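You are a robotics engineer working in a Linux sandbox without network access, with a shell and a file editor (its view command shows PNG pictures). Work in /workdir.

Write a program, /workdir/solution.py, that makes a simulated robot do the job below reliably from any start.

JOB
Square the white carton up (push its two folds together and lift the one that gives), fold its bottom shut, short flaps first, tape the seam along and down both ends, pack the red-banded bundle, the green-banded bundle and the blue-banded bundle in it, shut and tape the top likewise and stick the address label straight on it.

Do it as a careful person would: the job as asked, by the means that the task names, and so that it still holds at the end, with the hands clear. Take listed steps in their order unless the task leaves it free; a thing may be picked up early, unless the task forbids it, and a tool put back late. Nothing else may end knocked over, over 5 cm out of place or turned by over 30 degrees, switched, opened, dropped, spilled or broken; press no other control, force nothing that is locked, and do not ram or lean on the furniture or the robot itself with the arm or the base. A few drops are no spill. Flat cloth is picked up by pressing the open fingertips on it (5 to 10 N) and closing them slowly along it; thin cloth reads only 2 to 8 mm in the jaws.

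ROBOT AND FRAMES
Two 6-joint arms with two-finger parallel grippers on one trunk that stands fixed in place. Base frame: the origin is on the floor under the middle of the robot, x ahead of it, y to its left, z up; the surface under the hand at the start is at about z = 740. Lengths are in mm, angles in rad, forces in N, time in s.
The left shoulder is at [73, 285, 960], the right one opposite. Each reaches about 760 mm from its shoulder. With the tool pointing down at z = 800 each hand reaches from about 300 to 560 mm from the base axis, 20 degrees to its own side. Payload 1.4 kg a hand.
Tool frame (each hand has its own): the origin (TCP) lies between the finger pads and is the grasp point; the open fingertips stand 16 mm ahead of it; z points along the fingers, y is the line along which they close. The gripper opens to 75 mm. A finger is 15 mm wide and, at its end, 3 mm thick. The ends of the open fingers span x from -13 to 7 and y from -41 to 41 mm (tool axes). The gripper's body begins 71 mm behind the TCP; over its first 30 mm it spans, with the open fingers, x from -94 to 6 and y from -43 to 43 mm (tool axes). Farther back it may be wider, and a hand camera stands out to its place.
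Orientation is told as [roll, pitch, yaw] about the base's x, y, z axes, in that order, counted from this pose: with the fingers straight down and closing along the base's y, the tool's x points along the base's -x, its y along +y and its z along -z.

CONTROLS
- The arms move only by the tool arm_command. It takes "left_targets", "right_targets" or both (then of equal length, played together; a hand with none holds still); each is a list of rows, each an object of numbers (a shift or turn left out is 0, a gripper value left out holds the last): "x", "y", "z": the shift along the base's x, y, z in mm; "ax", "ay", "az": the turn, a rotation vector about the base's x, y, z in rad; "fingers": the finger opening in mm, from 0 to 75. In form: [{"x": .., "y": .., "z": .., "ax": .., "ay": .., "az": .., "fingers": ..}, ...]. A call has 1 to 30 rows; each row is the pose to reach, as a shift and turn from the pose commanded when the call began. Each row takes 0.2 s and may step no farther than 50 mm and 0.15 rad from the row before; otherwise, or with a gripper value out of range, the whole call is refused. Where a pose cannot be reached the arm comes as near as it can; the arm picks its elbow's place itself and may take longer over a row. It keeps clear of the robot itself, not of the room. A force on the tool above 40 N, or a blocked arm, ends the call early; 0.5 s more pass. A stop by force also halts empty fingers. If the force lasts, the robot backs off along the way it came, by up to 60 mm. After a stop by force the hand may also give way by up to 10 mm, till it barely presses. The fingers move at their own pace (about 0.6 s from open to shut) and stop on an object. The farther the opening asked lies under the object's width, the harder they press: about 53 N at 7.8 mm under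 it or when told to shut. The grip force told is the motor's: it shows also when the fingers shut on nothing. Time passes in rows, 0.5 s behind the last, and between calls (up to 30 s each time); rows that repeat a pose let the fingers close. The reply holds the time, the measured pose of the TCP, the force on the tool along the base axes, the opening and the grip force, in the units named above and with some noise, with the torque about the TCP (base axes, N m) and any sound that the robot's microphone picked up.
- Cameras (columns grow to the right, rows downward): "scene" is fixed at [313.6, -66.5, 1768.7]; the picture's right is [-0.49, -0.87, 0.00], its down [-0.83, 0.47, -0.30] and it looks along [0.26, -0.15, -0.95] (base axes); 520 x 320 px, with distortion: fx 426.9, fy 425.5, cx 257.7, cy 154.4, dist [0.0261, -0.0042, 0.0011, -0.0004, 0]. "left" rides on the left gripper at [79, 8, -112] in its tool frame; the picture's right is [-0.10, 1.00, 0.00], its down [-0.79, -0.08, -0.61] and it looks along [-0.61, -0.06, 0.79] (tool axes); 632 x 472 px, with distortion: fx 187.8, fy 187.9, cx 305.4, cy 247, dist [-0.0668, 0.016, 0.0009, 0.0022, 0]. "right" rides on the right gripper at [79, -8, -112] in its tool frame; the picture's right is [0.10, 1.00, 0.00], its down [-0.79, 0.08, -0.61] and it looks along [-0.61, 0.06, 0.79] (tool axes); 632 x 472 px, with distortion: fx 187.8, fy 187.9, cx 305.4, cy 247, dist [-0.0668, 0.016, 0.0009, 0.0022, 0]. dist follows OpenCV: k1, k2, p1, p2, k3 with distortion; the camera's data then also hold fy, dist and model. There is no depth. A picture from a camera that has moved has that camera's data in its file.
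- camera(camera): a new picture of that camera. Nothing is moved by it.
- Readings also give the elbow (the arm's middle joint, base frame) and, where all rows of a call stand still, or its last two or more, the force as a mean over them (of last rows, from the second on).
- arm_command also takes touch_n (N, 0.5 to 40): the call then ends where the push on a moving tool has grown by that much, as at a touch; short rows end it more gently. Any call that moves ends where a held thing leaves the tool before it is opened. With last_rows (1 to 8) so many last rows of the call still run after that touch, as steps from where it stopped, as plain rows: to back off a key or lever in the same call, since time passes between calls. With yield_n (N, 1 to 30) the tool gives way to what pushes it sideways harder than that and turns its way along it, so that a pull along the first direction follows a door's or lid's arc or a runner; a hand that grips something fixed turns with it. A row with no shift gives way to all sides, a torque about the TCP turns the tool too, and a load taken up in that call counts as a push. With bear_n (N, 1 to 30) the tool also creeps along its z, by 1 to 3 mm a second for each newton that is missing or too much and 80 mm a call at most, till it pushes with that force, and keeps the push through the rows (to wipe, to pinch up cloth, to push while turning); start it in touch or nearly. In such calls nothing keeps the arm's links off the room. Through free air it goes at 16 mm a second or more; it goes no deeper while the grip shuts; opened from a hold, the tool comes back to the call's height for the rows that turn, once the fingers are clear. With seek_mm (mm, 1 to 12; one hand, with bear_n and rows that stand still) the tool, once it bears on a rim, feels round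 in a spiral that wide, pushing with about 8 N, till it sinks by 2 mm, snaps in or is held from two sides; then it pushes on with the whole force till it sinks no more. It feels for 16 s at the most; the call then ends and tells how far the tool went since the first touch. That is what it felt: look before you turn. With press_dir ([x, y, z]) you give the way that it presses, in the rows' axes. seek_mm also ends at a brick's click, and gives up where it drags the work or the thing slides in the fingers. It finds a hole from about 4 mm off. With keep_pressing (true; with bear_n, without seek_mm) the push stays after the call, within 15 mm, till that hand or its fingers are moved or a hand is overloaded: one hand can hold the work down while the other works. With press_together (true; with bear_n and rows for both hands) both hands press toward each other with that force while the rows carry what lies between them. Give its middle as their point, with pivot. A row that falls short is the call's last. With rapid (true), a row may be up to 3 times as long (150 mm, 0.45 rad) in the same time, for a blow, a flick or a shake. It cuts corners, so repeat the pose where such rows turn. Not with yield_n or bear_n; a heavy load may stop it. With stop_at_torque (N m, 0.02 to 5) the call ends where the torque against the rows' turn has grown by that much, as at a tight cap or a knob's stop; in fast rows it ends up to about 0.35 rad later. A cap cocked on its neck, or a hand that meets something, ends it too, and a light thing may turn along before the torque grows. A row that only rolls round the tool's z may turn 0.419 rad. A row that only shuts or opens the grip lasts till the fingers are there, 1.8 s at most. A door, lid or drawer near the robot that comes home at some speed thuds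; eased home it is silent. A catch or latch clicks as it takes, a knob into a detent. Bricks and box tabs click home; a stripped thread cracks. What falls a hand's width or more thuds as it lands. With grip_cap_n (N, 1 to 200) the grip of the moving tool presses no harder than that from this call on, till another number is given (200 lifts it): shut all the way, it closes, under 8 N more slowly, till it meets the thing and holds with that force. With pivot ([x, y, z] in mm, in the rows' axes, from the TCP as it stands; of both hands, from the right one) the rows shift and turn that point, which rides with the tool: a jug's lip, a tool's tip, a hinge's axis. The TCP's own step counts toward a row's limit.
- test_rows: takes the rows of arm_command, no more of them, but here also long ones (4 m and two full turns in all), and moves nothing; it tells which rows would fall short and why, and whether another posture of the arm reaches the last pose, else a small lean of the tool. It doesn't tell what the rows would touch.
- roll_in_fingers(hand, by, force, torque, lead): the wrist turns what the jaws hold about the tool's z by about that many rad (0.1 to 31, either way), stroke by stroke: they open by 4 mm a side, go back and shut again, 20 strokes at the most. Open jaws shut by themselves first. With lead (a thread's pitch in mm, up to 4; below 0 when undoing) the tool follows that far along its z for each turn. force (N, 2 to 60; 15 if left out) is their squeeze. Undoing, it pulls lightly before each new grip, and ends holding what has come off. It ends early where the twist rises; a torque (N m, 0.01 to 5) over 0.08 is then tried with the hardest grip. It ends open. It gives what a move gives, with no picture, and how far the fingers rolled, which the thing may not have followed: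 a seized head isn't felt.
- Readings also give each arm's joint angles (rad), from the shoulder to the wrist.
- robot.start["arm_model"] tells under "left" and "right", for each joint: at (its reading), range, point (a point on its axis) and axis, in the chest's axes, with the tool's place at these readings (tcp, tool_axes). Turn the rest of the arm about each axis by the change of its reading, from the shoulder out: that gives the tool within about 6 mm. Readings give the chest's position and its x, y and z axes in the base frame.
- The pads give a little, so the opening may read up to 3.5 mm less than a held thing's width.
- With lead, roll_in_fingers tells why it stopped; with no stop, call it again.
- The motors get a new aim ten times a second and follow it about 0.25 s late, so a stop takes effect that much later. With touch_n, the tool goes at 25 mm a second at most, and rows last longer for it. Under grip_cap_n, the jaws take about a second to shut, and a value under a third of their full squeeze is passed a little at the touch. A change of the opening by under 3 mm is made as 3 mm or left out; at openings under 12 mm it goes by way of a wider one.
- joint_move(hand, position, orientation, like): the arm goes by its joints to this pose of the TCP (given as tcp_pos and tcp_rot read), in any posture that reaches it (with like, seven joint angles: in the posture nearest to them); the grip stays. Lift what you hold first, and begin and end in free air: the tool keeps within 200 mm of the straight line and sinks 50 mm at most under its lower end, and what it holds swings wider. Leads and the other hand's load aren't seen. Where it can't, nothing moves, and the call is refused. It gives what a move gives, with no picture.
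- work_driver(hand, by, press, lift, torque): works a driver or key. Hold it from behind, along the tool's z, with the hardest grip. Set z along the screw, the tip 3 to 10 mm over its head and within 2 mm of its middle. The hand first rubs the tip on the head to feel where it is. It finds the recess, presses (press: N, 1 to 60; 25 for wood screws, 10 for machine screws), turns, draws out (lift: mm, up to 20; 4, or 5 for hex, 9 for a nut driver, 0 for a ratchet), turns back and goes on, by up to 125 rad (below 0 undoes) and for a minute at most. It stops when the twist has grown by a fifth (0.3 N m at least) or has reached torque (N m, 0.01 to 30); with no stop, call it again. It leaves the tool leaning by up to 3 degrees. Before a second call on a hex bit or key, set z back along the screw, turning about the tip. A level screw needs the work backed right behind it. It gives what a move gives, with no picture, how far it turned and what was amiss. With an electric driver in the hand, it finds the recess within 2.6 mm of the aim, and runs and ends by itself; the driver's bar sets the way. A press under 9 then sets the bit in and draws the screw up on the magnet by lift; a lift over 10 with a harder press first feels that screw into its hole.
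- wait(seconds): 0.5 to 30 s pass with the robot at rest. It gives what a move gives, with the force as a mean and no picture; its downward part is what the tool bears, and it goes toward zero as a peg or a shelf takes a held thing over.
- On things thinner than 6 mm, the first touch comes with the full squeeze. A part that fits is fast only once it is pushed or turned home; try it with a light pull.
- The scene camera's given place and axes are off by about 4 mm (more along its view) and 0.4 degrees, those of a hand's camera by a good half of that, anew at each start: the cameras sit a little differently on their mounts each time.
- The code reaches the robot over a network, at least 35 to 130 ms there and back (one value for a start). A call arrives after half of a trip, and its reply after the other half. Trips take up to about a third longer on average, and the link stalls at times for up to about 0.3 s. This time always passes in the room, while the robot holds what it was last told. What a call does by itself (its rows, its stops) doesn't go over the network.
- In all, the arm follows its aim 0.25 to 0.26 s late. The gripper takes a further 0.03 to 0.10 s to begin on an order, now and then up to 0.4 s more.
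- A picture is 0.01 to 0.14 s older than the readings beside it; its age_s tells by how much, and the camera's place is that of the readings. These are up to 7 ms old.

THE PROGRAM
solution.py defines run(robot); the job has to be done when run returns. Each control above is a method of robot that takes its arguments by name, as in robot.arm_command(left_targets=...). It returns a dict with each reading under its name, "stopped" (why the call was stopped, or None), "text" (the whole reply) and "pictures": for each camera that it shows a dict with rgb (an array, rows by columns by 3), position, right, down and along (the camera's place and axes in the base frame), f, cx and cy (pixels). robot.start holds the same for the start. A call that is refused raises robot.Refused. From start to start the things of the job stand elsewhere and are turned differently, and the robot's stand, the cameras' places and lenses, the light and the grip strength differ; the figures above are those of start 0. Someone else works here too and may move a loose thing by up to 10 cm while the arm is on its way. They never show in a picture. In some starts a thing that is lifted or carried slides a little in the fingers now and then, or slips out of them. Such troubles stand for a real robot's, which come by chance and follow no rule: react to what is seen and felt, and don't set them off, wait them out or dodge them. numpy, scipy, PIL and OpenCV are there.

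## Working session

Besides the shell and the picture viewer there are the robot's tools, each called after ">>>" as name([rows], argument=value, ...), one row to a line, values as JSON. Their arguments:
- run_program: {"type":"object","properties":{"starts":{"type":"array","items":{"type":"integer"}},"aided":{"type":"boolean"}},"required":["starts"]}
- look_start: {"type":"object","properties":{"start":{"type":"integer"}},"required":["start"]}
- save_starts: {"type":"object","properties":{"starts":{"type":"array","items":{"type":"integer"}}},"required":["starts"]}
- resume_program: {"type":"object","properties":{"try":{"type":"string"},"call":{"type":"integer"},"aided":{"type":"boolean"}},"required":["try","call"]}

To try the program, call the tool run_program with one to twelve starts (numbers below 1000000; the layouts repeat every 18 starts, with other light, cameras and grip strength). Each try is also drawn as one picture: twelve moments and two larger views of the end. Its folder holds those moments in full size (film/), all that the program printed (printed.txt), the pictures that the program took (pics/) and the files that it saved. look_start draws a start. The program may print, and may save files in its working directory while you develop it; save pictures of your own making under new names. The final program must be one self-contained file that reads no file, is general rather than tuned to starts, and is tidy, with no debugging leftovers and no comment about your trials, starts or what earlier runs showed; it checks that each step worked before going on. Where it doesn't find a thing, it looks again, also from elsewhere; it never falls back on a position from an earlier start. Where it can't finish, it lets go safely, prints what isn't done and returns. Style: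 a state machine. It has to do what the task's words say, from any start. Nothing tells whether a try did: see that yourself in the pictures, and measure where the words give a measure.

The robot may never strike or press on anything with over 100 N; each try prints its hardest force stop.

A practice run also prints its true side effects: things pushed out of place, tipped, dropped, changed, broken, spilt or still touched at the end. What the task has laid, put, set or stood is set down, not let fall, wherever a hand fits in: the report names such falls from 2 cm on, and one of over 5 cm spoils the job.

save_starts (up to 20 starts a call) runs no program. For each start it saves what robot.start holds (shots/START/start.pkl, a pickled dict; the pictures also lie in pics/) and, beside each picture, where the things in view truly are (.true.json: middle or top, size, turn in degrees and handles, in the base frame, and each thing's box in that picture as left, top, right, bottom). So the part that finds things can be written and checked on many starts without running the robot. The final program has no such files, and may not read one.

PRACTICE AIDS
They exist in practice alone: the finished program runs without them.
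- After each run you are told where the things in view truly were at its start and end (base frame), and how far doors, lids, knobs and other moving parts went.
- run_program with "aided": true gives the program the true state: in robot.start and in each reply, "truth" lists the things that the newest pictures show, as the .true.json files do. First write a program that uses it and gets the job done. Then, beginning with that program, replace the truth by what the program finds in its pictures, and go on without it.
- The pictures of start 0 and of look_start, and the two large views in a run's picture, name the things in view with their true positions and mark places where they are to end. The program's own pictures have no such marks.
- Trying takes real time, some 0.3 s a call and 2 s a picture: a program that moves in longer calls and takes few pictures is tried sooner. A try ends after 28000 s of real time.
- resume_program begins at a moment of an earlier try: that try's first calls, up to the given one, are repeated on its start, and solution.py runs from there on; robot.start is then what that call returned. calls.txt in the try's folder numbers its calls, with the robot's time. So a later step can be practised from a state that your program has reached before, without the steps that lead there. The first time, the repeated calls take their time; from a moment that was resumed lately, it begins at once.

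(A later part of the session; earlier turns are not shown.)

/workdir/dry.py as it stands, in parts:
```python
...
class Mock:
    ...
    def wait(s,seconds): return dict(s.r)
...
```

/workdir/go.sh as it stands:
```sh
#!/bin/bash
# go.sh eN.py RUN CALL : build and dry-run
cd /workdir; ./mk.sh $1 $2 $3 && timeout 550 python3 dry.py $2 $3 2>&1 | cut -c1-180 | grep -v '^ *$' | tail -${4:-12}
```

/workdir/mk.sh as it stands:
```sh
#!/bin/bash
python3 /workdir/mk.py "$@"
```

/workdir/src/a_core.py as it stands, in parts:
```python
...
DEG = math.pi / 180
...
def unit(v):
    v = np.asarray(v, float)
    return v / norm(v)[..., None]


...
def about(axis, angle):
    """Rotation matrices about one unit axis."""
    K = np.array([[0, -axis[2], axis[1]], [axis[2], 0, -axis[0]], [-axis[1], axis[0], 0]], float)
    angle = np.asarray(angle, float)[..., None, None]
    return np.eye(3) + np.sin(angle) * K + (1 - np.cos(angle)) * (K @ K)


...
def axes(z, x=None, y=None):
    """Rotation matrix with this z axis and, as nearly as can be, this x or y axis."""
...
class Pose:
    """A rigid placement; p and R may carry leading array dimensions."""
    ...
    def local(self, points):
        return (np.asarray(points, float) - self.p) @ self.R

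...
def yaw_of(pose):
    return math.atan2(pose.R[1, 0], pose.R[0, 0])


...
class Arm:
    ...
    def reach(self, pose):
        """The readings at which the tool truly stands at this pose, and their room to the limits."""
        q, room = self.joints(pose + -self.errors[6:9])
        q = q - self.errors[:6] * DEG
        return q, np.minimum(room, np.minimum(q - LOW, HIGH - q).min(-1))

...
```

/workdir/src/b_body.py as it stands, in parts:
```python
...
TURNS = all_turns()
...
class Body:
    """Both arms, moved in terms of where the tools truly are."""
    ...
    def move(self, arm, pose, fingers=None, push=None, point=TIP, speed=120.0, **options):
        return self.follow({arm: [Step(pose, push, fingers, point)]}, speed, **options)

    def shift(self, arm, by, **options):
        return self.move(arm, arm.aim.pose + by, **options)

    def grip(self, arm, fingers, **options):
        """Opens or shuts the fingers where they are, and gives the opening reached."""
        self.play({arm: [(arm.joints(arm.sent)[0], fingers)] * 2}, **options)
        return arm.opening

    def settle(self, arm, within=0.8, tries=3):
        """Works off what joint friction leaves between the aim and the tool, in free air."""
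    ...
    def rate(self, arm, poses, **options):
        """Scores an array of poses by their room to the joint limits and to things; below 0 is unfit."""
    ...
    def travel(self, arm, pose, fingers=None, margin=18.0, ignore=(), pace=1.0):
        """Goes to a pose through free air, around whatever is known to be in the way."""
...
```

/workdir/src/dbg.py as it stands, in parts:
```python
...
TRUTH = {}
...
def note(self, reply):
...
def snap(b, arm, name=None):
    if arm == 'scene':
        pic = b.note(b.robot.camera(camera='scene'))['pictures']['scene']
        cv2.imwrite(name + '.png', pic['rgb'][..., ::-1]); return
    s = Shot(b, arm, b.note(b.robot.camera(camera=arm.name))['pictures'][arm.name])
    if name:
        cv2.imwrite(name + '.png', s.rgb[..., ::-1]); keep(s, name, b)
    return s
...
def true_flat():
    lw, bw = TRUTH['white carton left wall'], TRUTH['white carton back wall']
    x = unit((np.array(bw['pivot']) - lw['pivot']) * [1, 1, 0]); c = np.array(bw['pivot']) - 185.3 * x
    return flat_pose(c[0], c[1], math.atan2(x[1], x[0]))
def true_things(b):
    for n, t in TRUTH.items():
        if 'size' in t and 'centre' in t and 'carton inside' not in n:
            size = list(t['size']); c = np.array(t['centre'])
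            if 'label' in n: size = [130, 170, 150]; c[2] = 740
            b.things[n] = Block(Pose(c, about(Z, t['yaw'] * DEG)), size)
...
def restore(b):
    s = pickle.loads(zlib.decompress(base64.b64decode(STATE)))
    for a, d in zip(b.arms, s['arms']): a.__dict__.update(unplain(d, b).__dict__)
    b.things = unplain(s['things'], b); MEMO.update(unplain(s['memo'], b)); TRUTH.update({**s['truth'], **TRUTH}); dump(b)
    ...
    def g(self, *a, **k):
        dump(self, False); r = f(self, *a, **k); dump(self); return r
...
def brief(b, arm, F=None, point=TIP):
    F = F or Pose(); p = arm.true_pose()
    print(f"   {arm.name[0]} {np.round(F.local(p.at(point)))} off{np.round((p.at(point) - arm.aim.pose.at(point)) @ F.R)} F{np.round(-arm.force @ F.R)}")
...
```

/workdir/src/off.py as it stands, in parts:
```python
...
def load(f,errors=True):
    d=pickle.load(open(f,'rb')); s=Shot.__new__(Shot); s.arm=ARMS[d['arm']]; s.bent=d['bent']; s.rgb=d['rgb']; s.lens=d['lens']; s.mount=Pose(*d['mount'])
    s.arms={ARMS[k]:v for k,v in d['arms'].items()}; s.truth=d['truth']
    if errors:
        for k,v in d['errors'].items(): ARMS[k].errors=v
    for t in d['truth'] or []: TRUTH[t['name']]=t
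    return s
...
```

```bash
cd /workdir && cat src/x_lib.py src/x_pinch.py src/x_fold.py; for e in e27 e31 e32 e30 e33; do echo "#### $e"; cat src/$e.py; done
```

```text
EDGE = np.array([7.0, 0, 16])
def wall(): return TRUTH['white carton left wall']['now']
def edge_pose(C, side, tilt, lean=0.0, gap=0.0):
    z = np.array([-side * math.tan(tilt), lean, -1]); R = C.R @ axes(z, x=-side * X)
    return Pose(C.at([side * (185 + gap), 0, 15 * math.sin(tilt) + 3 * abs(lean)]) - R @ EDGE, R)
def fold_poses(b, arm, K, side, end, angles, r=60, places=(-35, 0, 35), steepest=0.75, **kw):
    spots, scores = [], []; was = dict(K.angles)
    for phi in angles:
        K.angles[side, end] = phi * DEG
        if kw.get('both'): K.angles[kw['both'], end] = phi * DEG
        put(b, K); f = K.flap(side, end, phi * DEG)
        opts = [f.at([s, r, 6]) for s in places]; spots.append((opts, f))
        steep = np.clip(steepest + (TURNS[:, :, 2] @ f.R[:, 2]), 0, None) + kw.get('cost', 0)
        scores.append([b.fitness(arm, p, opening=0, ignore=kw.get('ignore', ())) - steep for p in opts])
    K.angles = was; put(b, K)
    res = [b.sequence([s[k] for s in scores]) for k in range(len(places))]; k = int(np.argmax([r[1] for r in res])); print('fold', [round(float(r[1]), 2) for r in res])
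    return [(Pose(o[k] - Rm @ TIP, Rm), f) for (o, f), Rm in zip(spots, res[k][0])]
def level(P):
    """nearest pose that stands level"""
    R = P.R.copy(); k = int(np.abs(R[2]).argmax()); up = np.sign(R[2, k]) * R[:, k]
    return Pose(P.p, turn(np.cross(up, Z)) @ R)
def lathe(b, K, goal, angle, spot, force=8):
    L, R = b.left, b.right; start = K.pose; n = int(abs(angle) / (16 * DEG)) + 1; height = TABLE + 165
    end = Pose(goal.p, goal.R @ about(X, -angle)); path = [start]
    for t in np.linspace(0, 1, n + 1):
        P = start.toward(end, t); P = Pose([P.p[0], P.p[1], height], P.R @ about(X, t * angle)); path.append(P)
    path.append(goal)
    O = [(a, r) for a in (0, 12, -12, 25, -25, 40, -40) for r in range(0, 360, 15)]
    grips = [tip_pose(Pose(R=about(X, r * DEG)), about(X, -r * DEG) @ (spot + [-113 - 7 * abs(math.sin(a * DEG)), 0, 0]), (math.cos(a * DEG), 0, math.sin(a * DEG)), y=Y) for a, r in O]
    G = Pose([g.p for g in grips], [g.R for g in grips]); sl, sr = [], []
    for P in path:
        K.pose = P; put(b, K); sl.append(b.rate(L, P @ G, opening=44, touching=True, ignore=('arm',)))
        sr.append(b.fitness(R, P.at(spot + [116, 0, 0]), opening=0, ignore=('arm',)) - np.clip(0.6 + TURNS[:, :, 2] @ P.R[:, 0], 0, None))
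    sl = np.min(sl, 0) - np.array([abs(a) / 200 for a, r in O]); g = grips[int(sl.argmax())]; turns, worst = b.sequence(sr, stiff=2); print('lathe', sl.max(), O[int(sl.argmax())], worst, turns[0][:, 2] @ start.R, turns[-1][:, 2] @ goal.R)
    K.pose = start; put(b, K)
    PL = [P @ g for P in path]; PR = [Pose(P.at(spot + [116, 0, 0]) - T @ TIP, T) for P, T in zip(path, turns)]; xs = [P.R[:, 0] for P in path]
    b.travel(R, PR[0] + 22 * xs[0], 0); b.travel(L, PL[0] + -22 * xs[0], 44)
    b.follow({L: [Step(PL[0] + -2 * xs[0])], R: [Step(PR[0] + 2 * xs[0])]}, 40); show_box(b, 'near')
    def step(k, F, d=0): return {L: Step(PL[k] + d * Z, F * xs[k]), R: Step(PR[k] + d * Z, -F * xs[k])}
    def go(*steps, speed=100): b.follow({a: [s[a] for s in steps] for a in b.arms}, speed); F = show_box(b).pose; brief(b, L, F); brief(b, R, F)
    go(step(0, force), speed=40); go(step(1, force)); [go(step(k, force), speed=70) for k in range(2, len(path) - 1)]
    go(step(-1, force, 10), step(-1, force, -2), speed=50); go(step(-1, 0), speed=40)
    b.follow({L: [Step(PL[-1] + -25 * xs[-1])], R: [Step(PR[-1] + 25 * xs[-1])]}, 60); return show_box(b, 'done')
def pinches(K, flaps, depth=10, steps=8):
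    """Tool poses in the carton's frame that take a flap by an edge."""
    out, names = [], []
    for side, end in flaps:
        f = K.at(Pose()).flap(side, end); w = (HALF[1] if SIDES[side][0] else HALF[0]) - 3
        spots = [((s * (w - 18), FLAP - depth), -Y) for s in np.linspace(-1, 1, 7)] + [((s * (w - depth), r), -s * X) for s in (1, -1) for r in (45, 60)]
        for (s, r), inward in spots:
            for a in range(-75, 76, steps):
                for sg in (1, -1):
                    R = axes(about(Z, a * DEG) @ inward, y=sg * Z)
                    out.append(f @ Pose(np.array([s, r, 1.5]) - R @ [-3, 0, 4], R)); names.append((side, end, round(s), r, 'free' if inward[1] else 'side', a, sg))
    return Pose([p.p for p in out], [p.R for p in out]), names
def lying(x, y, yaw): return Pose([x, y, TABLE + 78], about(Z, yaw * DEG) @ about(X, -90 * DEG))
def s2(x, y, yaw): return Pose([x, y, TABLE + 127.5], about(Z, yaw * DEG) @ about(X, math.pi))
def box_balls(K):
    pts = []
    for B in K.blocks().values():
        pts += [B.pose.at([a, c, 0]) for a in np.linspace(-1, 1, int(B.half[0] / 22) + 1) * (B.half[0] - 4) for c in np.array([-1, 1]) * (B.half[1] - 4)]
    return np.array(pts)
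def grip_scores(b, arm, K, P, G, names, **kw):
    was = K.pose; K.pose = P; put(b, K); own = np.array([f'carton {n[0]} flap {n[1]}' for n in names]); r = np.zeros(len(names))
    for o in set(own): r[own == o] = b.rate(arm, P @ G[own == o], opening=24, touching=True, ignore=('arm', o))
    K.pose = was; put(b, K); return r
def drop(b, K): [b.things.pop(n, None) for n in K.blocks()]
def plan_hold(b, K, flaps, goals, arms, cost=0.0):
    G, names = pinches(K, flaps); opts = []; goals = Pose([g.p for g in goals], [g.R for g in goals])
    for arm in arms:
        put(b, K); r0 = np.minimum(b.rate(arm, K.pose @ G, opening=24, touching=True, ignore=('carton',)), hand_room(K.at(Pose()), G, 24) / 8); keep = np.argsort(-r0)[:50]; drop(b, K)
        E = goals[:, None] @ G[keep]
        r = np.minimum(np.minimum(arm.reach(E)[1], arm.reach(E + 50 * Z)[1]) / 0.25, 1); r = np.minimum(r, r0[keep]) + 0.2 * (r + r0[keep]) - np.reshape(cost, (-1, 1))
        i, j = np.unravel_index(np.argsort(-r, axis=None)[:60], r.shape)
        r = np.minimum(r[i, j], 1.4 * b.rate(arm, E[i, j], opening=24, touching=True, ignore=('arm',))); k = r.argmax(); opts.append((r[k], arm, keep[j[k]], goals[i[k]]))
    r, arm, k, goal = max(opts, key=lambda o: o[0]); print('hold', arm.name, names[k], round(r, 2), goal.p, round(yaw_of(goal) / DEG)); put(b, K)
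    return arm, G[k], goal
def take(b, K, arm, g):
    P = K.pose @ g; b.travel(arm, P + -45 * P.R[:, 2], 30); b.settle(arm); b.move(arm, P, speed=50); b.grip(arm, 0); print('o', arm.opening)
def bring(b, K, arm, g, goal, swing=True):
    K2 = K if DRY else show_box(b, 'grip'); drop(b, K)
    pts = arm.true_pose().local(box_balls(K2)); arm.load = np.c_[pts, np.full(len(pts), 5.0)]
    b.shift(arm, 30 * Z, speed=60); show_box(b, 'up'); drop(b, K); E = goal @ g
    if swing: b.travel(arm, E + 30 * Z, pace=0.7)
    else: b.move(arm, E + 30 * Z)
    show_box(b, 'there'); drop(b, K)
    b.move(arm, E, speed=40); show_box(b, 'down'); brief(b, arm); b.grip(arm, 30); arm.load = np.zeros((0, 4)); b.shift(arm, -45 * E.R[:, 2], speed=60)
    if DRY: K = K.at(goal); put(b, K); return K
    return show_box(b, 'free')
def hand_room(K, G, opening):
    B = hand_balls(opening); c = G.at(B[:, :3])
    return np.min([(t.distance(c) - B[:, 3]).min(-1) for t in K.blocks().values()], 0)
def pinch_fold(b, K, side, end, arms, top=50, press=3):
    K0 = K.at(Pose()); G, names = pinches(K0, [(side, end)], depth=2, steps=6); G = K0.flap(side, end).inverse() @ G
    A = np.linspace(K.angles[side, end], top * DEG, 5); opts = []
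    room = np.min([hand_room(K0.folded({(side, end): a}), K0.flap(side, end, a) @ G, o) for a, o in ((A[0], 24), (A[-1], 20))], 0)
    drop(b, K)
    for arm in arms:
        r = np.min([b.rate(arm, K.flap(side, end, a) @ G, opening=24, touching=True) for a in A[::2]] + [room / 6], 0); opts.append((r.max(), arm, r.argmax()))
    r, arm, k = max(opts, key=lambda o: o[0]); print('pinch fold', arm.name, names[k], round(r, 2), room[k]); put(b, K)
    take(b, K, arm, K0.flap(side, end) @ G[k]); K1 = show_box(b, 'pinched'); M = -K.wall(side, end).R[:, 0]
    b.follow({arm: [Step(K.flap(side, end, a) @ G[k], -press * Z, moment=M * 330 * min(1, (a - A[0]) / 0.4)) for a in A]}, 60); show_box(b, 'folded'); brief(b, arm)
    P = K.flap(side, end, 0.5 * A[-1]) @ G[k]; b.move(arm, P, speed=60); b.grip(arm, 24); b.shift(arm, -40 * P.R[:, 2])
    if DRY: K = K.folded({(side, end): 24 * DEG}); put(b, K); return K
    return show_box(b, 'free')
def push_plan(b, arm, K, side, end, angles, both, r=58, opening=0, s=0):
    spots, scores = [], []; K0 = K.at(Pose())
    for phi in angles:
        fold = {(n, end): max(phi * DEG, K.angles[n, end]) for n in (side, both)}; K2 = K.folded(fold); f = K2.flap(side, end); drop(b, K)
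        spot = f.at([s, r, 6]); P = Pose(spot - TURNS @ TIP, TURNS); score = b.rate(arm, P, opening=opening, ignore=('arm',)); ok = np.flatnonzero(score > 0)
        B = hand_balls(opening); B = B[B[:, 2] < 0]; c = P[ok].at(B[:, :3]); room = np.min([(t.distance(c) - B[:, 3]).min(-1) for t in K2.blocks().values()], 0)
        half = (c - K.pose.p) @ b.away[arm] - B[:, 3]
        score[ok] = np.minimum(score[ok], np.minimum(room / 10, (half.min(-1) + 15) / 20)); spots.append((spot, f)); scores.append(score)
    put(b, K); turns, worst = b.sequence(scores, stiff=1.5); print('push', arm.name, side, round(worst, 2), np.array([s.max() for s in scores]), np.round(turns[[0, -1], :, 2] @ K.pose.R, 2).ravel())
    return [(Pose(p - Rm @ TIP, Rm), f) for (p, f), Rm in zip(spots, turns)]
def absorb(b, arm, gain=0.7):
    limit = np.array([.05, .05, .05, .15, .15, .1])
    arm.trim = np.clip(arm.trim + gain * (arm.reach(arm.aim.pose)[0] - arm.reach(arm.true_pose())[0]), -limit, limit)
def push_pair(b, K, sides, end, angles, r=58, moment=350, places=(0, 0)):
    P = {}; b.away = b.__dict__.get('away') or {a: K.wall(s).R[:, 2] for a, s in zip(b.arms, sides)}
    for arm, side, other, s in zip(b.arms, sides, sides[::-1], places): P[arm] = push_plan(b, arm, K, side, end, angles, other, r, s=s)
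    del b.away
    for arm in b.arms: p, f = P[arm][0]; b.travel(arm, p + 15 * f.R[:, 2], 0); b.settle(arm)
    for k, phi in enumerate(angles):
        b.follow({a: [Step(P[a][k][0], -P[a][k][1].R[:, 2] * np.clip((phi - K.angles[s, end] / DEG) / 25, 0, 1) * moment / r)] for a, s in zip(b.arms, sides)}, 60); K2 = show_box(b, phi)
        print('      ', *[np.round(K2.flap(s, end).local(a.true_pose().at(TIP))) for a, s in zip(b.arms, sides)], *[np.round(-a.force @ K2.flap(s, end).R) for a, s in zip(b.arms, sides)], *[np.round(norm(a.true_pose().p - a.aim.pose.p)) for a in b.arms])
        for a in b.arms: absorb(b, a)
    return P
def home(b, arm): b.travel(arm, Pose([330, 150 if arm is b.left else -420, 1010], READ_UPRIGHT))
#### e27
def run(robot):
    b = Body(robot); restore(b); L, R = b.left, b.right
    C = true_flat(); true_things(b); x, y = C.R[:, 0], C.R[:, 1]; b.things['carton'] = block(C, (-185, -127, 0), (185, 127, 12))
    O = (0, .1, .2, .3)
    PL = best(b, L, [tip_pose(C, (-187.6, 0, 1.3 + 7 * l), (math.tan(25 * DEG), l, -1), y=-X) for l in O], cost=np.array(O), opening=0, ignore=('carton',))
    PR = edge_pose(C, 1, 34 * DEG)
    b.travel(R, PR + 12 * x + 25 * Z, 64); b.travel(L, PL + -6 * x + 18 * Z, 0)
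    CL = look_flat(b, L, C); CR = look_flat(b, R, C); PL = CL @ C.inverse() @ PL; PR = CR @ C.inverse() @ PR
    b.follow({L: [Step(PL + -5 * x, -5 * Z)], R: [Step(PR + 6 * x, -5 * Z)]}, 25)
    for F, dn, up in ((6, 3, 0), (12, 3, 0), (18, 3, 0), (18, 0, 4), (18, 0, 12), (18, 0, 24)):
        b.follow({L: [Step(PL, F * x - 3 * Z)], R: [Step(PR + up * Z, -F * x - dn * Z, point=EDGE)]}, 30); print(F, up, wall())
        if up == 0 and F < 18: PL = Pose(L.true_pose().p, PL.R); PR = Pose(R.true_pose().p, PR.R)
        if norm(L.true_pose().p - PL.p) > 25: return
    if wall() < 6: return
    t0 = 2 * DEG
    def arc(t, F, N=0):
        u = math.cos(t) * x + math.sin(t) * Z; d = unit(150 * u + 220 * x)
        r = PR + 150 * (u - math.cos(t0) * x - math.sin(t0) * Z)
        Rl = about(y, -0.2 * t) @ PL.R; l = Pose(PL.at(TIP) - Rl @ TIP, Rl)
        return {L: [Step(l, F * d[0:2] @ np.eye(3)[:2] - 3 * Z)], R: [Step(r, -F * d - N * Z, point=EDGE)]}
    for t, F, N in ((25, 10, 0), (35, 6, 0), (50, 4, 0), (70, 4, 0), (90, 3, 2), (95, 1, 6), (90, 1, 12)):
        b.follow(arc(t * DEG, F, N), 40)
    b.move(L, L.true_pose() + -25 * x + 25 * Z); K = show_box(b); hold = R.aim
    A = (0, 15, 30, 50, 75); P = fold_poses(b, L, K, 'left', -1, A, 62, (0, 25))
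    b.travel(L, P[0][0] + 12 * P[0][1].R[:, 2], 0)
    for phi, (p, f) in zip(A, P):
        d = unit((hold.pose.at(EDGE) - p.at(TIP)) * [1, 1, 0]); F = d * min(phi / 25, 1) * 300 / 62 / max(0.7, -d @ f.R[:, 2])
        b.follow({L: [Step(p, F)], R: [Step(hold.pose, hold.push - 0.5 * F, point=EDGE)]}, 50); K2 = show_box(b, phi); brief(b, L, K2.pose @ flap_frame('left', -1, K2.angles['left', -1]))
    b.follow({L: [Step(P[3][0] + 10 * P[3][1].R[:, 2]), Step(P[2][0] + 15 * P[2][1].R[:, 2])], R: [hold]}, 60); show_box(b)
    b.move(R, R.true_pose(), speed=30); b.shift(R, 30 * Z + 20 * x, speed=50); show_box(b, 'free'); snap(b, L); print(' ' * 2500)
#### e31
def run(robot):
    b = Body(robot); restore(b); L, R = b.left, b.right
    K = show_box(b); x = K.pose.R[:, 0]; b.move(L, L.true_pose() + -25 * x + 25 * Z); K = show_box(b)
    b.travel(L, Pose([330, 150, 1000], READ_UPRIGHT)); K = show_box(b); brief(b, R, K.pose, EDGE)
    t0 = math.pi / 2 - K.skew; P = R.true_pose()
    def arc(t, N): return Step(P + 150 * ((math.cos(t * DEG) - math.cos(t0)) * x + (math.sin(t * DEG) - math.sin(t0)) * Z), -N * Z, point=EDGE)
    for t, N in ((100, 6), (110, 3), (120, 2), (135, 2), (135, 2), (120, 1), (105, 1), (95, 0)):
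        b.follow({R: [arc(t, N)]}, 50); K = show_box(b, t); brief(b, R, K.pose, EDGE)
    b.shift(R, 30 * Z + 20 * x, speed=50); show_box(b, 'free')
    for t in (3, 10, 30, 30): b.note(robot.wait(seconds=t)); snap(b, L); show_box(b, f'wait {t}')
    print(' ' * 2500)
#### e32
def run(robot):
    b = Body(robot); restore(b); L, R = b.left, b.right
    K = show_box(b); x = K.pose.R[:, 0]; print(R.q)
    t0 = math.pi / 2 - K.skew; P = R.true_pose(); E = P.at(EDGE)
    def arc(t, N, lean=0):
        Rm = about(Z, lean * DEG) @ P.R
        return Step(Pose(E + 150 * ((math.cos(t * DEG) - math.cos(t0)) * x + (math.sin(t * DEG) - math.sin(t0)) * Z) - Rm @ EDGE, Rm), -N * Z, point=EDGE)
    for l in (-12, 12): print(l, R.reach(arc(140, 0, l).pose))
    l = max((-12, 12), key=lambda l: R.reach(arc(140, 0, l).pose)[1])
    for t, N, le in ((130, 2, l / 2), (140, 2, l), (120, 1, l / 2), (105, 1, 0), (95, 0, 0)):
        b.follow({R: [arc(t, N, le)]}, 50); K = show_box(b, t); brief(b, R, K.pose, EDGE)
    b.shift(R, 30 * Z + 20 * x, speed=50); show_box(b, 'free')
    for t in (3, 10, 30, 30): b.note(robot.wait(seconds=t)); snap(b, R); show_box(b, f'wait {t}')
    print(' ' * 2500)
#### e30
def run(robot):
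    b = Body(robot); restore(b); L, R = b.left, b.right; true_things(b)
    K = show_box(b); K.pose = level(K.pose); b.travel(R, Pose([330, -420, 1000], READ_UPRIGHT))
    spots = [(x, y, a) for a in range(-60, 0, 6) for x, y in ((450, -150), (470, -110), (440, -110))]
    arm, g, goal = plan_hold(b, K, [('left', -1)], [s2(*s) for s in spots], [L]); take(b, K, arm, g)
    K = bring(b, K, arm, g, goal); K.pose = level(K.pose)
    arm, g, goal = plan_hold(b, K, [('front', -1), ('back', -1)], [s2(440, -160, -72)], [L]); take(b, K, arm, g)
    K = bring(b, K, arm, g, goal); K.pose = level(K.pose); K.skew = 0; put(b, K)
    P = fold_pair(b, K, SHORT, -1, (0, 15, 30, 45, 60, 75, 90, 105, 120, 135))
    b.follow({a: [Step(P[a][k][0] + 8 * P[a][k][1].R[:, 2]) for k in (-1, -3, -4, -5, -6)] for a in b.arms}, 80); show_box(b)
    b.follow({a: [Step(a.aim.pose + 40 * Z)] for a in b.arms}, 80); show_box(b)
    for t in (20,): b.note(robot.wait(seconds=t)); snap(b, L); show_box(b, f'wait {t}')
    print(' ' * 2500)
#### e33
def run(robot):
    b = Body(robot); restore(b); L, R = b.left, b.right
    K = show_box(b); K.pose = level(K.pose)
    K = pinch_fold(b, K, 'right', -1, [R, L]); K.pose = level(K.pose); home(b, R); home(b, L)
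    P = push_pair(b, K, SHORT, -1, (22, 33, 44, 55, 66, 78, 90, 105, 120, 135, 145))
    for a in b.arms: a.trim *= 0
    b.follow({a: [Step(P[a][k][0] + 8 * P[a][k][1].R[:, 2]) for k in (-1, -3, -4, -5, -6, -7)] for a in b.arms}, 80); show_box(b)
    b.follow({a: [Step(a.aim.pose + 40 * Z)] for a in b.arms}, 80); show_box(b)
    print(' ' * 2500)
```

View /workdir/start0/pics/000_scene.png

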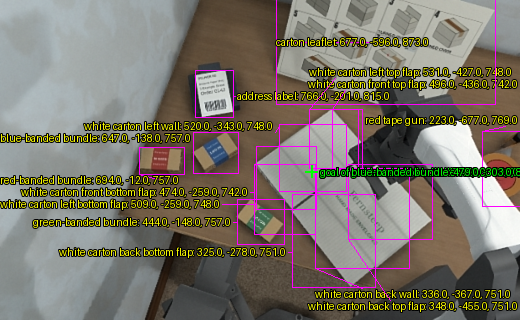

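```bash
cd /workdir && ls runs/045_start1 runs/045_start1/film && cat film.py show.py dry.py && python3 - <<'E'
import json,glob
for f in sorted(glob.glob('shots/1/pics/*.true.json')):
    d=json.load(open(f))
    for t in (d if isinstance(d,list) else d.get('things',d)):
        if 'gun' in t['name'] or 'label' in t['name']: print(f,t)
E
ls v
```

```text
runs/045_start1:
calls.txt
film
film.png
log.pkl
printed.txt
solution.py
state.pkl

runs/045_start1/film:
00_245s.png
01_245s.png
02_258s.png
03_258s.png
04_274s.png
05_274s.png
06_291s.png
07_291s.png
08_306s.png
09_306s.png
10_315s.png
11_315s.png
import cv2,glob,numpy as np,sys
a=sys.argv[1:]; d=sorted(glob.glob('/workdir/runs/'+(a[0] if a and a[0]!='-' else '')+'*'))[-1]; f=sorted(glob.glob(d+'/film/*.png'))
idx=[int(i) for i in a[1:]] or range(0,12,2); n=3 if len(idx)>4 else 2; w=400 if n==3 else 560
ims=[cv2.resize(cv2.imread(f[i]),(w,w*3//4),interpolation=cv2.INTER_AREA) for i in idx]
for im,i in zip(ims,idx): cv2.putText(im,f[i].split('/')[-1][:-4],(3,14),0,0.5,(0,255,255),1)
while len(ims)%n: ims.append(ims[0]*0)
cv2.imwrite('/workdir/v/a.png',np.vstack([np.hstack(ims[i:i+n]) for i in range(0,len(ims),n)]))
import sys,glob,os; sys.path.insert(0,'/workdir/dev')
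from vw import *
# usage: show.py run|- names... [-c x0,y0,x1,y1] [-s scale] [-n cols]
a=sys.argv[1:]; opt={'-c':None,'-s':'1','-n':'2','-o':'a'}
for k in opt:
    if k in a: i=a.index(k); opt[k]=a[i+1]; del a[i:i+2]
d=sorted(glob.glob('/workdir/runs/*'))[-1] if a[0]=='-' else sorted(glob.glob(f'/workdir/runs/{a[0]}*'))[-1]
ims=[]
for n in a[1:]:
  fs=sorted(glob.glob(f'{d}/{n}.png')) or sorted(glob.glob(f'{d}/pics/{n}*.png'))
  for f in fs:
    im=cv2.imread(f)[...,::-1]
    hand=im.shape[:2]==(472,632)
    if opt['-c']: x0,y0,x1,y1=map(int,opt['-c'].split(',')); im=im[y0:y1,x0:x1]
    if hand: im=im[::-1,::-1]
    s=float(opt['-s']); im=cv2.resize(im,None,fx=s,fy=s,interpolation=cv2.INTER_CUBIC if s>1 else cv2.INTER_AREA).copy()
    cv2.putText(im,os.path.basename(f)[:-4],(3,14),0,0.5,(255,255,0),1)
    ims.append(im)
save(f'/workdir/v/{opt["-o"]}.png',tile(ims,int(opt['-n'])))
"""dry.py RUN CALL | shots/N : runs solution.py on an ideal kinematic robot, to catch slips in the code"""
import sys,glob,pickle,os,runpy,numpy as np
from scipy.spatial.transform import Rotation as Rot
def log(d):
    out=[]; f=open(d+'/log.pkl','rb')
    while True:
        try: out.append(pickle.load(f))
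        except EOFError: return out
U=np.diag([-1.,1,-1])
class Mock:
    class Refused(Exception): pass
    def __init__(s,start):
        s.start=start; s.r=dict(start); s.r['stopped']=None; s.r['text']=''; s.pics=pickle.load(open('/workdir/shots/1/start.pkl','rb'))
        s.P={h:(np.array(start[h+'_tcp_pos'],float),Rot.from_euler('xyz',start[h+'_tcp_rot']).as_matrix()@U) for h in('left','right')}
    def arm_command(s,left_targets=None,right_targets=None,**kw):
        for h,T in(('left',left_targets),('right',right_targets)):
            if not T: continue
            assert len(T)<=30; p0,R0=s.P[h]; pl,Rl=p0,R0
            for t in T:
                p=p0+[t.get(k,0) for k in 'xyz']; R=Rot.from_rotvec([t.get(k,0) for k in('ax','ay','az')]).as_matrix()@R0
                assert np.linalg.norm(p-pl)<=50 and Rot.from_matrix(R@Rl.T).magnitude()<=.15,('step',np.linalg.norm(p-pl),Rot.from_matrix(R@Rl.T).magnitude()); pl,Rl=p,R
                if 'fingers' in t: s.r[h+'_opening']=t['fingers']
            s.P[h]=(p,R); s.r[h+'_tcp_pos']=list(p); s.r[h+'_tcp_rot']=list(Rot.from_matrix(R@U).as_euler('xyz'))
        return dict(s.r)
    def wait(s,seconds): return dict(s.r)
    def test_rows(s,**k): return dict(text='')
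    def camera(s,camera):
        pic=dict(s.pics['pictures'][camera])
        if camera!='scene':
            p0=np.array(s.pics[camera+'_tcp_pos']); R0=Rot.from_euler('xyz',s.pics[camera+'_tcp_rot']).as_matrix()@U; p,R=s.P[camera]
            pic['position']=p+R@R0.T@(pic['position']-p0)
            for k in('right','down','along'): pic[k]=R@R0.T@pic[k]
        return {**s.r,'pictures':{camera:pic}}
if __name__=='__main__':
    a=sys.argv[1]
    if a.startswith('shots'):
        import json
        st=pickle.load(open(a+'/start.pkl','rb')); st['truth']=[t for f in glob.glob(a+'/pics/*.true.json') for t in json.load(open(f))['things']]
    else:
        d=sorted(glob.glob(f'/workdir/runs/{a}*'))[-1]; L=log(d); import re; m=re.findall(r'^BASE = (\d+)',open(d+'/solution.py').read(),re.M); n=int(sys.argv[2])-(int(m[-1]) if m else 0); st={}; T={}
        for l in L[:n+1]:
            st.update(l); T={k:v for k,v in T.items() if 'white carton' not in k or not l.get('truth')}; T.update({t['name']:t for t in l.get('truth') or []})
        st['truth']=list(T.values())
    os.environ['DRY']='1'; os.makedirs('/tmp/dry',exist_ok=True); os.chdir('/tmp/dry'); os.system('rm -f /tmp/dry/*')
    runpy.run_path('/workdir/solution.py')['run'](Mock(st))
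shots/1/pics/000_left.true.json {'name': 'address label', 'centre': [763.0, -82.0, 815.0], 'size': [76.0, 114.0, 0.0], 'yaw': -155.0, 'tilt': 0, 'foot_top_z': [814.0, 816.0], 'box': [276, 331, 298, 338]}
shots/1/pics/000_left.true.json {'name': 'red tape gun', 'centre': [199.0, -571.0, 769.0], 'size': [307.0, 125.0, 58.0], 'yaw': -15.0, 'tilt': 0, 'foot_top_z': [740.0, 798.0], 'handles': [[104.0, -564.0, 769.0]], 'box': [-38, 177, 31, 266]}
shots/1/pics/000_right.true.json {'name': 'address label', 'centre': [763.0, -82.0, 815.0], 'size': [76.0, 114.0, 0.0], 'yaw': -155.0, 'tilt': 0, 'foot_top_z': [814.0, 816.0], 'box': [321, 317, 354, 336]}
shots/1/pics/000_right.true.json {'name': 'red tape gun', 'centre': [199.0, -571.0, 769.0], 'size': [307.0, 125.0, 58.0], 'yaw': -15.0, 'tilt': 0, 'foot_top_z': [740.0, 798.0], 'handles': [[104.0, -564.0, 769.0]], 'box': [-92, -51, 109, 158]}
shots/1/pics/000_scene.true.json {'name': 'address label', 'centre': [763.0, -82.0, 815.0], 'size': [76.0, 114.0, 0.0], 'yaw': -155.0, 'tilt': 0, 'foot_top_z': [814.0, 816.0], 'box': [156, 130, 182, 166]}
shots/1/pics/000_scene.true.json {'name': 'red tape gun', 'centre': [199.0, -571.0, 769.0], 'size': [307.0, 125.0, 58.0], 'yaw': -15.0, 'tilt': 0, 'foot_top_z': [740.0, 798.0], 'handles': [[104.0, -564.0, 769.0]], 'box': [358, 47, 415, 93]}
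a.png
b.png
c__start1.png
c__start7.png
c_start11.png
c_start25.png
scenes0.png
scenes1.png
```

```bash
cd /workdir && ls runs/ | head -60; ls runs/00[1-9]* | head -80
```

```text
002_start1
003_start9
004_start14
005_start7
006_start7
007_start1
008_start17
009_start1
010_start1
011_start1
011_start11
011_start25
011_start7
012_start1
013_start1
014_start1
015_start1
016_start1
017_start1
018_start1
019_start1
020_start1
021_start1
022_start1
023_start1
024_start1
025_start1
026_start1
027_start1
028_start1
029_start1
030_start1
031_start1
032_start1
033_start1
034_start1
035_start1
036_start1
037_start1
038_start1
039_start1
040_start1
041_start1
042_start1
043_start1
044_start1
045_start1
runs/002_start1:
pics

runs/003_start9:
calls.txt
film
film.png
gun0.pkl
gun0.png
gun2.pkl
gun2.png
gun3.pkl
gun3.png
gun4.pkl
gun4.png
gun5.pkl
gun5.png
gun6.pkl
gun6.png
lab1.pkl
lab1.png
lab3.pkl
lab3.png
leaf0.pkl
leaf0.png
leaf1.pkl
leaf1.png
leaf2.pkl
leaf2.png
leaf3.pkl
leaf3.png
leaf4.pkl
leaf4.png
leaf5.pkl
leaf5.png
pics
printed.txt
solution.py

runs/004_start14:
calls.txt
film
film.png
gun0.pkl
gun0.png
gun1.pkl
gun1.png
gun2.pkl
gun2.png
gun3.pkl
gun3.png
gun4.pkl
gun4.png
gun7.pkl
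gun7.png
gun8.pkl
gun8.png
lab0.pkl
lab0.png
lab1.pkl
lab1.png
lab2.pkl
lab2.png
lab3.pkl
lab3.png
lab4.pkl
lab4.png
pics
printed.txt
solution.py

runs/005_start7:
calls.txt
film
film.png
h0.pkl
h0.png
h1.pkl
h1.png
h2.pkl
```

```bash
cd /workdir && python3 show.py 004 gun0 gun1 gun2 gun3 gun4 gun7 -s 0.7 -n 3 -o a && python3 film.py 045 10 11 && cp v/a.png v/b.png && python3 show.py 004 gun0 gun1 gun2 gun3 gun4 gun7 -s 0.7 -n 3 -o a
```

```text
(no output)
```

View /workdir/v/a.png

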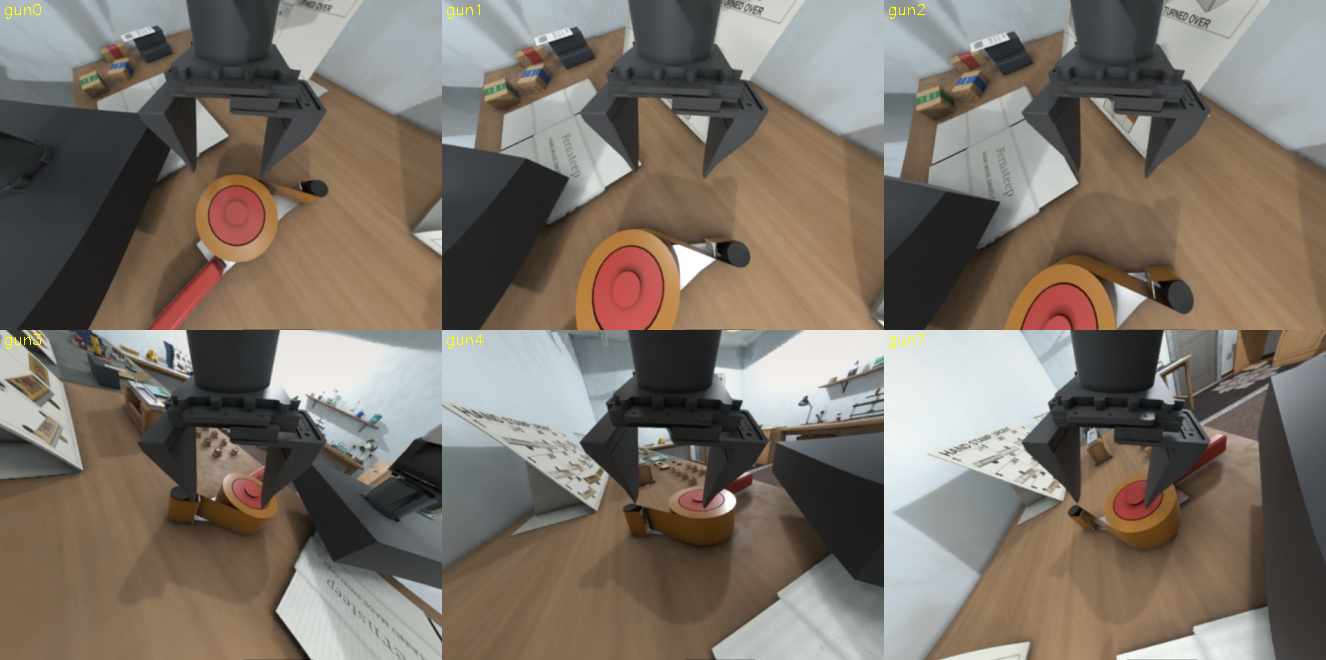

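View /workdir/v/b.png

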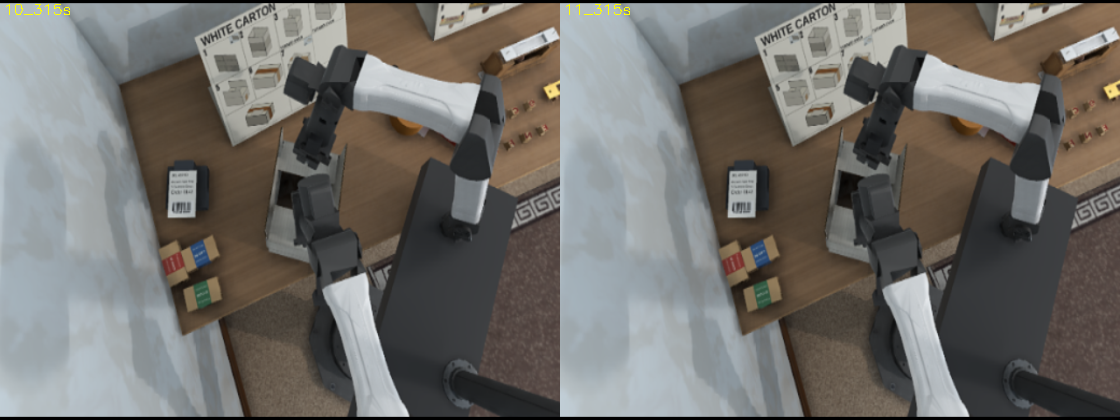

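```bash
cd /workdir && python3 - <<'E'
import cv2,numpy as np
d='runs/004_start14/'
def c(n,x,y,w=130,h=100):
    im=cv2.imread(d+n+'.png')[::-1,::-1]; return cv2.resize(im[y-h//2:y+h//2,x-w//2:x+w//2],None,fx=4,fy=4,interpolation=cv2.INTER_CUBIC)
a=[c('gun1',385,365),c('gun2',385,415),c('gun3',290,255),c('gun4',295,272)]
cv2.imwrite('v/a.png',np.vstack([np.hstack(a[:2]),np.hstack(a[2:])]))
E
```

```text
(no output)
```

View /workdir/v/a.png

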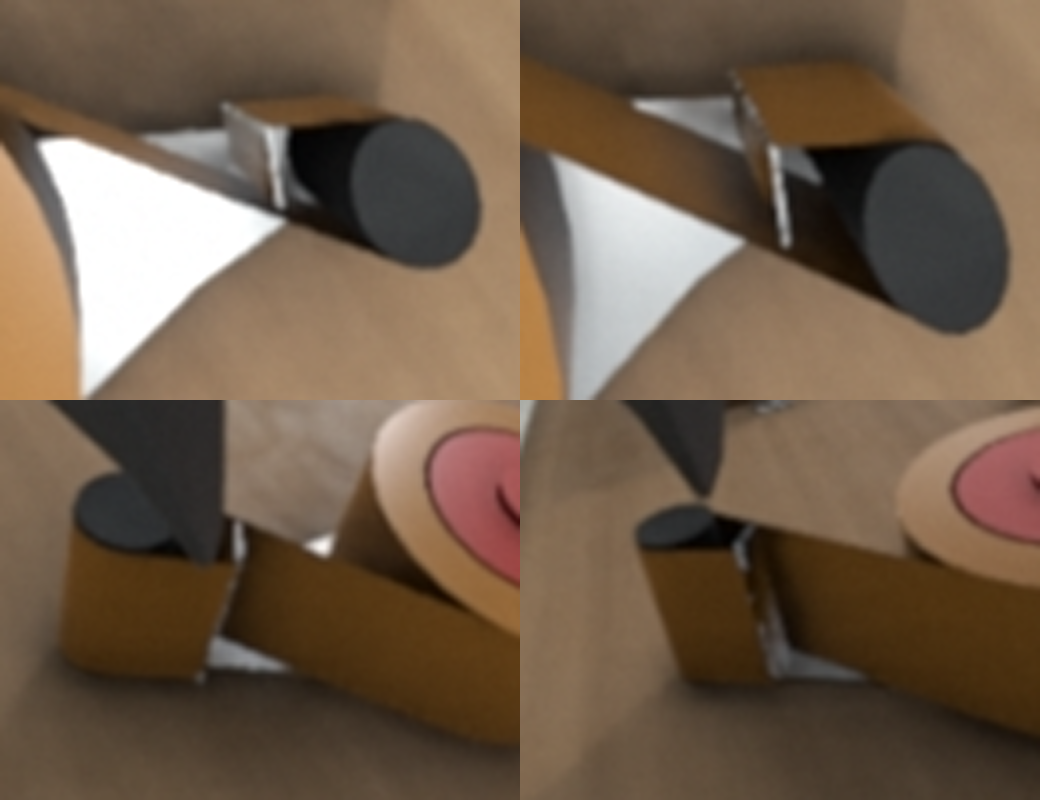

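```bash
cd /workdir && cat > src/x_gun.py <<'E'
ROLLER, ROLLER_R = np.array([110.0, -62, 0]), 12.5
GUN_BALLS = np.array([(26 * math.cos(a), 26 * math.sin(a), 0, 30) for a in np.arange(6) * math.pi / 3] + [(110, -62, z, 13) for z in (-16, 0, 16)] + [(70, -35, z, 18) for z in (-12, 12)]
                     + [(x, -24, 0, 16) for x in range(-70, -181, -22)], float)
def true_gun():
    t = TRUTH['red tape gun']; return Pose(t['centre'], about(Z, t['yaw'] * DEG)) @ Pose([31.4, 6.2, 0])
def gun_grip(x=-110, tilt=0.0, depth=4):
    R = about(Y, -tilt * DEG) @ axes(-Z, x=-X); return Pose(np.array([x, -24, 0]) + depth * R[:, 2], R)
def gun_pose(centre, t, alpha):
    """the roller's centre, the way of travel, and the handle's angle above it"""
    a = alpha * DEG; x = -(math.cos(a) * t + math.sin(a) * Z); y = -math.sin(a) * t + math.cos(a) * Z; R = np.column_stack([x, y, np.cross(x, y)])
    return Pose(centre - R @ ROLLER, R)
def look_at(b, arm, spot, eye, wide=25):
    """a pose from which the camera, near eye, sees the spot"""
    cam = np.array([79, 8 * arm.side, -112.]); view = unit([-0.35, 0, 0.94]); eyes = eye + np.random.default_rng(0).normal(0, wide, (12, 3)); P = []
    for e in eyes:
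        ok = TURNS[(TURNS @ view) @ unit(spot - e) > 0.93]; P.append((e - ok @ cam, ok))
    P = Pose(np.vstack([p[0] for p in P]), np.vstack([p[1] for p in P])); r = b.rate(arm, P); print('look', round(r.max(), 2)); return P[int((r + 0.1 * P.R[:, 2, 0]).argmax())]
def gun_truth(b):
    for t in b.reply.get('truth') or []:
        if 'tape' in t['name']: print('    ', {k: v for k, v in t.items() if k not in ('box',)})
E
cat > src/e34.py <<'E'
def run(robot):
    b = Body(robot); restore(b); L, R = b.left, b.right
    C = true_flat(); true_things(b); G = true_gun(); g = gun_grip(); P = G @ g; t = -C.R[:, 0]
    b.travel(R, P + 70 * Z, 70); b.settle(R); snap(b, R, 'g0'); b.things.pop('red tape gun'); b.move(R, P, speed=50); b.settle(R); b.grip(R, 0); print('o', R.opening, R.squeeze); snap(b, R, 'g1'); gun_truth(b)
    R.load = np.c_[g.local(GUN_BALLS[:, :3]), GUN_BALLS[:, 3]]
    b.shift(R, 60 * Z, speed=60); b.note(robot.wait(seconds=1)); snap(b, R, 'g2'); gun_truth(b); brief(b, R); pt = g.local(ROLLER)
    def at(s, h, a): return gun_pose(C.at([100 - s, 0, 10 + ROLLER_R + h]), t, a) @ g
    b.travel(R, at(0, 40, 60)); b.settle(R); snap(b, R, 'g3'); gun_truth(b); brief(b, R, C, pt)
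    b.travel(L, look_at(b, L, C.at([20, 0, 20]), C.at([-230, -60, 200]))); snap(b, L, 'l0')
    for k, (s, h, a, F) in enumerate([(0, 8, 60, 0), (0, 0, 60, 3), (0, 0, 60, 6), (30, 0, 60, 6), (70, 0, 60, 6), (110, 0, 60, 3)]):
        b.move(R, at(s, h, a), push=-F * Z, point=pt, speed=40); print(s, h, a, F); brief(b, R, C, pt)
        if k > 1: snap(b, L, f'l{k}'); gun_truth(b); print(true_flat().p)
    snap(b, R, 'g4'); print(' ' * 2500)
E
./go.sh e34.py 029 55 30
```

```text
state of call 55
o 0.0 0.0
   r [ 118. -568.  809.] off[ 0. -0. -0.] F[0. 1. 0.]
Traceback (most recent call last):
  File "/workdir/dry.py", line 45, in <module>
    runpy.run_path('/workdir/solution.py')['run'](Mock(st))
    ~~~~~~~~~~~~~~~~~~~~~~~~~~~~~~~~~~~~~~~~~~~~~^^^^^^^^^^
  File "/workdir/solution.py", line 1018, in run
    b.travel(R, at(0, 40, 60)); b.settle(R); snap(b, R, 'g3'); gun_truth(b); brief(b, R, C, pt)
    ~~~~~~~~^^^^^^^^^^^^^^^^^^
  File "/workdir/solution.py", line 495, in travel
    raise Failed(f'the {arm.name} arm cannot reach {np.round(pose.p)}')
<run_path>.Failed: the right arm cannot reach [ 432. -191. 1012.]
```

```bash
cd /workdir && cat src/off.py | head -20; mkdir -p an && cat > an/lib.py <<'E'
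import glob,pickle,json,os,sys
os.environ['DRY']='1'
def load(*extra):
    s=''.join(open(f).read() for f in sorted(glob.glob('/workdir/src/[a-d]_*.py'))+['/workdir/src/dbg.py']+sorted(glob.glob('/workdir/src/x_*.py')))
    return s
def truth(n):
    return {t['name']:t for f in glob.glob(f'/workdir/shots/{n}/pics/*.true.json') for t in json.load(open(f))['things']}
class Rb:
    def __init__(s,n=1): s.start=pickle.load(open(f'/workdir/shots/{n}/start.pkl','rb'))
os.makedirs('/tmp/dry',exist_ok=True); os.chdir('/tmp/dry')
E
cat > an/g1.py <<'E'
import sys; sys.path.insert(0,'/workdir/an')
from lib import *
exec(load()); b=Body(Rb()); R=b.right
def grip(x,tau,flip):
    Rm=about(Y,-tau*DEG)@axes(-Z,x=X if flip else -X); return Pose(np.array([x,-24,0])+4*Rm[:,2],Rm)
guns=[]
for n in range(18):
    T=truth(n)
    if 'red tape gun' in T: TRUTH.update(T); guns.append(true_gun()); print(n,np.round(guns[-1].at([-100,-24,0])),round(yaw_of(guns[-1])/DEG),end='; ')
print()
GG=Pose([g.p for g in guns],[g.R for g in guns])
for flip in (0,1):
  for tau in (-60,-45,-30,-15,0,15,30,45,60,70):
    g=grip(-100,tau,flip); r=b.rate(R,GG@g,opening=50,touching=True,ignore=('arm',))
    best=[]
    for top in (921.5,847):
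      o=[]
      for yaw in range(0,360,15):
        t=about(Z,yaw*DEG)@X
        path=[gun_pose(s*t+h*Z,t,a)@g for s,h,a in ((-126,-45,78),(-126,12,78),(0,12,55),(126,12,35),(126,-45,35),(126,-45,55))]
        P=Pose([p.p for p in path],[p.R for p in path])
        C=np.array([(x,y,top) for x in range(380,561,45) for y in range(-300,1,50)])
        room=R.reach(Pose(P.p+C[:,None],np.broadcast_to(P.R,(len(C),6,3,3))))[1].min(1)
        o.append((yaw,(room>0.1).sum()))
      best.append(' '.join(f'{y}:{n}' for y,n in o if n>=6))
    print(flip,tau,'pick',(r>0.2).sum(),'/',len(r),'| S2',best[0],'| up',best[1])
E
python3 an/g1.py
```

```text
# offline helpers
import glob,os,sys
exec(''.join(open(f).read() for f in sorted(glob.glob('/workdir/src/[a-d]_*.py')))+open('/workdir/src/dbg.py').read())
ARMS={'left':Arm('left'),'right':Arm('right')}
def load(f,errors=True):
    d=pickle.load(open(f,'rb')); s=Shot.__new__(Shot); s.arm=ARMS[d['arm']]; s.bent=d['bent']; s.rgb=d['rgb']; s.lens=d['lens']; s.mount=Pose(*d['mount'])
    s.arms={ARMS[k]:v for k,v in d['arms'].items()}; s.truth=d['truth']
    if errors:
        for k,v in d['errors'].items(): ARMS[k].errors=v
    for t in d['truth'] or []: TRUTH[t['name']]=t
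    return s
def save(n,im): cv2.imwrite(n,np.ascontiguousarray(im[...,::-1]))
def tile(ims,c):
    h=max(i.shape[0] for i in ims); w=max(i.shape[1] for i in ims)
    W=np.zeros((h*((len(ims)+c-1)//c),w*c,3),np.uint8)
    for k,i in enumerate(ims): W[k//c*h:k//c*h+i.shape[0],k%c*w:k%c*w+i.shape[1]]=i if i.ndim==3 else i[...,None]
    return W
def last(): return sorted(glob.glob('/workdir/runs/*'))[-1]
0 [ 157. -651.  769.] -36; 1 [ 128. -570.  769.] -15; 2 [ 141. -546.  769.] -48; 4 [  63. -553.  769.] -42; 5 [  40. -441.  769.] -22; 6 [ -36. -523.  769.] -35; 7 [ 165. -478.  769.] -44; 9 [  76. -541.  769.] -23; 10 [ 135. -575.  769.] -49; 12 [ 127. -515.  769.] -36; 14 [ -36. -523.  769.] -35; 15 [  -0. -558.  769.] -35; 
0 -60 pick 0 / 12 | S2  | up 
0 -45 pick 0 / 12 | S2  | up 
0 -30 pick 11 / 12 | S2  | up 
0 -15 pick 11 / 12 | S2  | up 
0 0 pick 10 / 12 | S2  | up 
0 15 pick 10 / 12 | S2  | up 
0 30 pick 10 / 12 | S2  | up 
0 45 pick 10 / 12 | S2  | up 
0 60 pick 0 / 12 | S2  | up 
0 70 pick 0 / 12 | S2  | up 
1 -60 pick 0 / 12 | S2  | up 
1 -45 pick 0 / 12 | S2  | up 
1 -30 pick 2 / 12 | S2  | up 
1 -15 pick 3 / 12 | S2 60:9 75:21 90:28 105:35 120:32 135:26 150:17 | up 105:6
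1 0 pick 5 / 12 | S2 75:15 90:23 105:32 120:35 135:32 150:23 165:9 | up 60:6 75:16 90:25 105:33 120:29 135:19 150:11
1 15 pick 6 / 12 | S2 75:6 90:14 105:24 120:34 135:34 150:23 165:12 | up 75:7 90:18 105:28 120:35 135:31 150:21 165:8
1 30 pick 6 / 12 | S2 105:15 120:24 135:25 150:15 | up 90:8 105:19 120:30 135:34 150:23 165:12
1 45 pick 0 / 12 | S2 120:6 135:8 | up 105:9 120:17 135:23 150:18 165:9
1 60 pick 0 / 12 | S2  | up 150:9
1 70 pick 0 / 12 | S2  | up 
```

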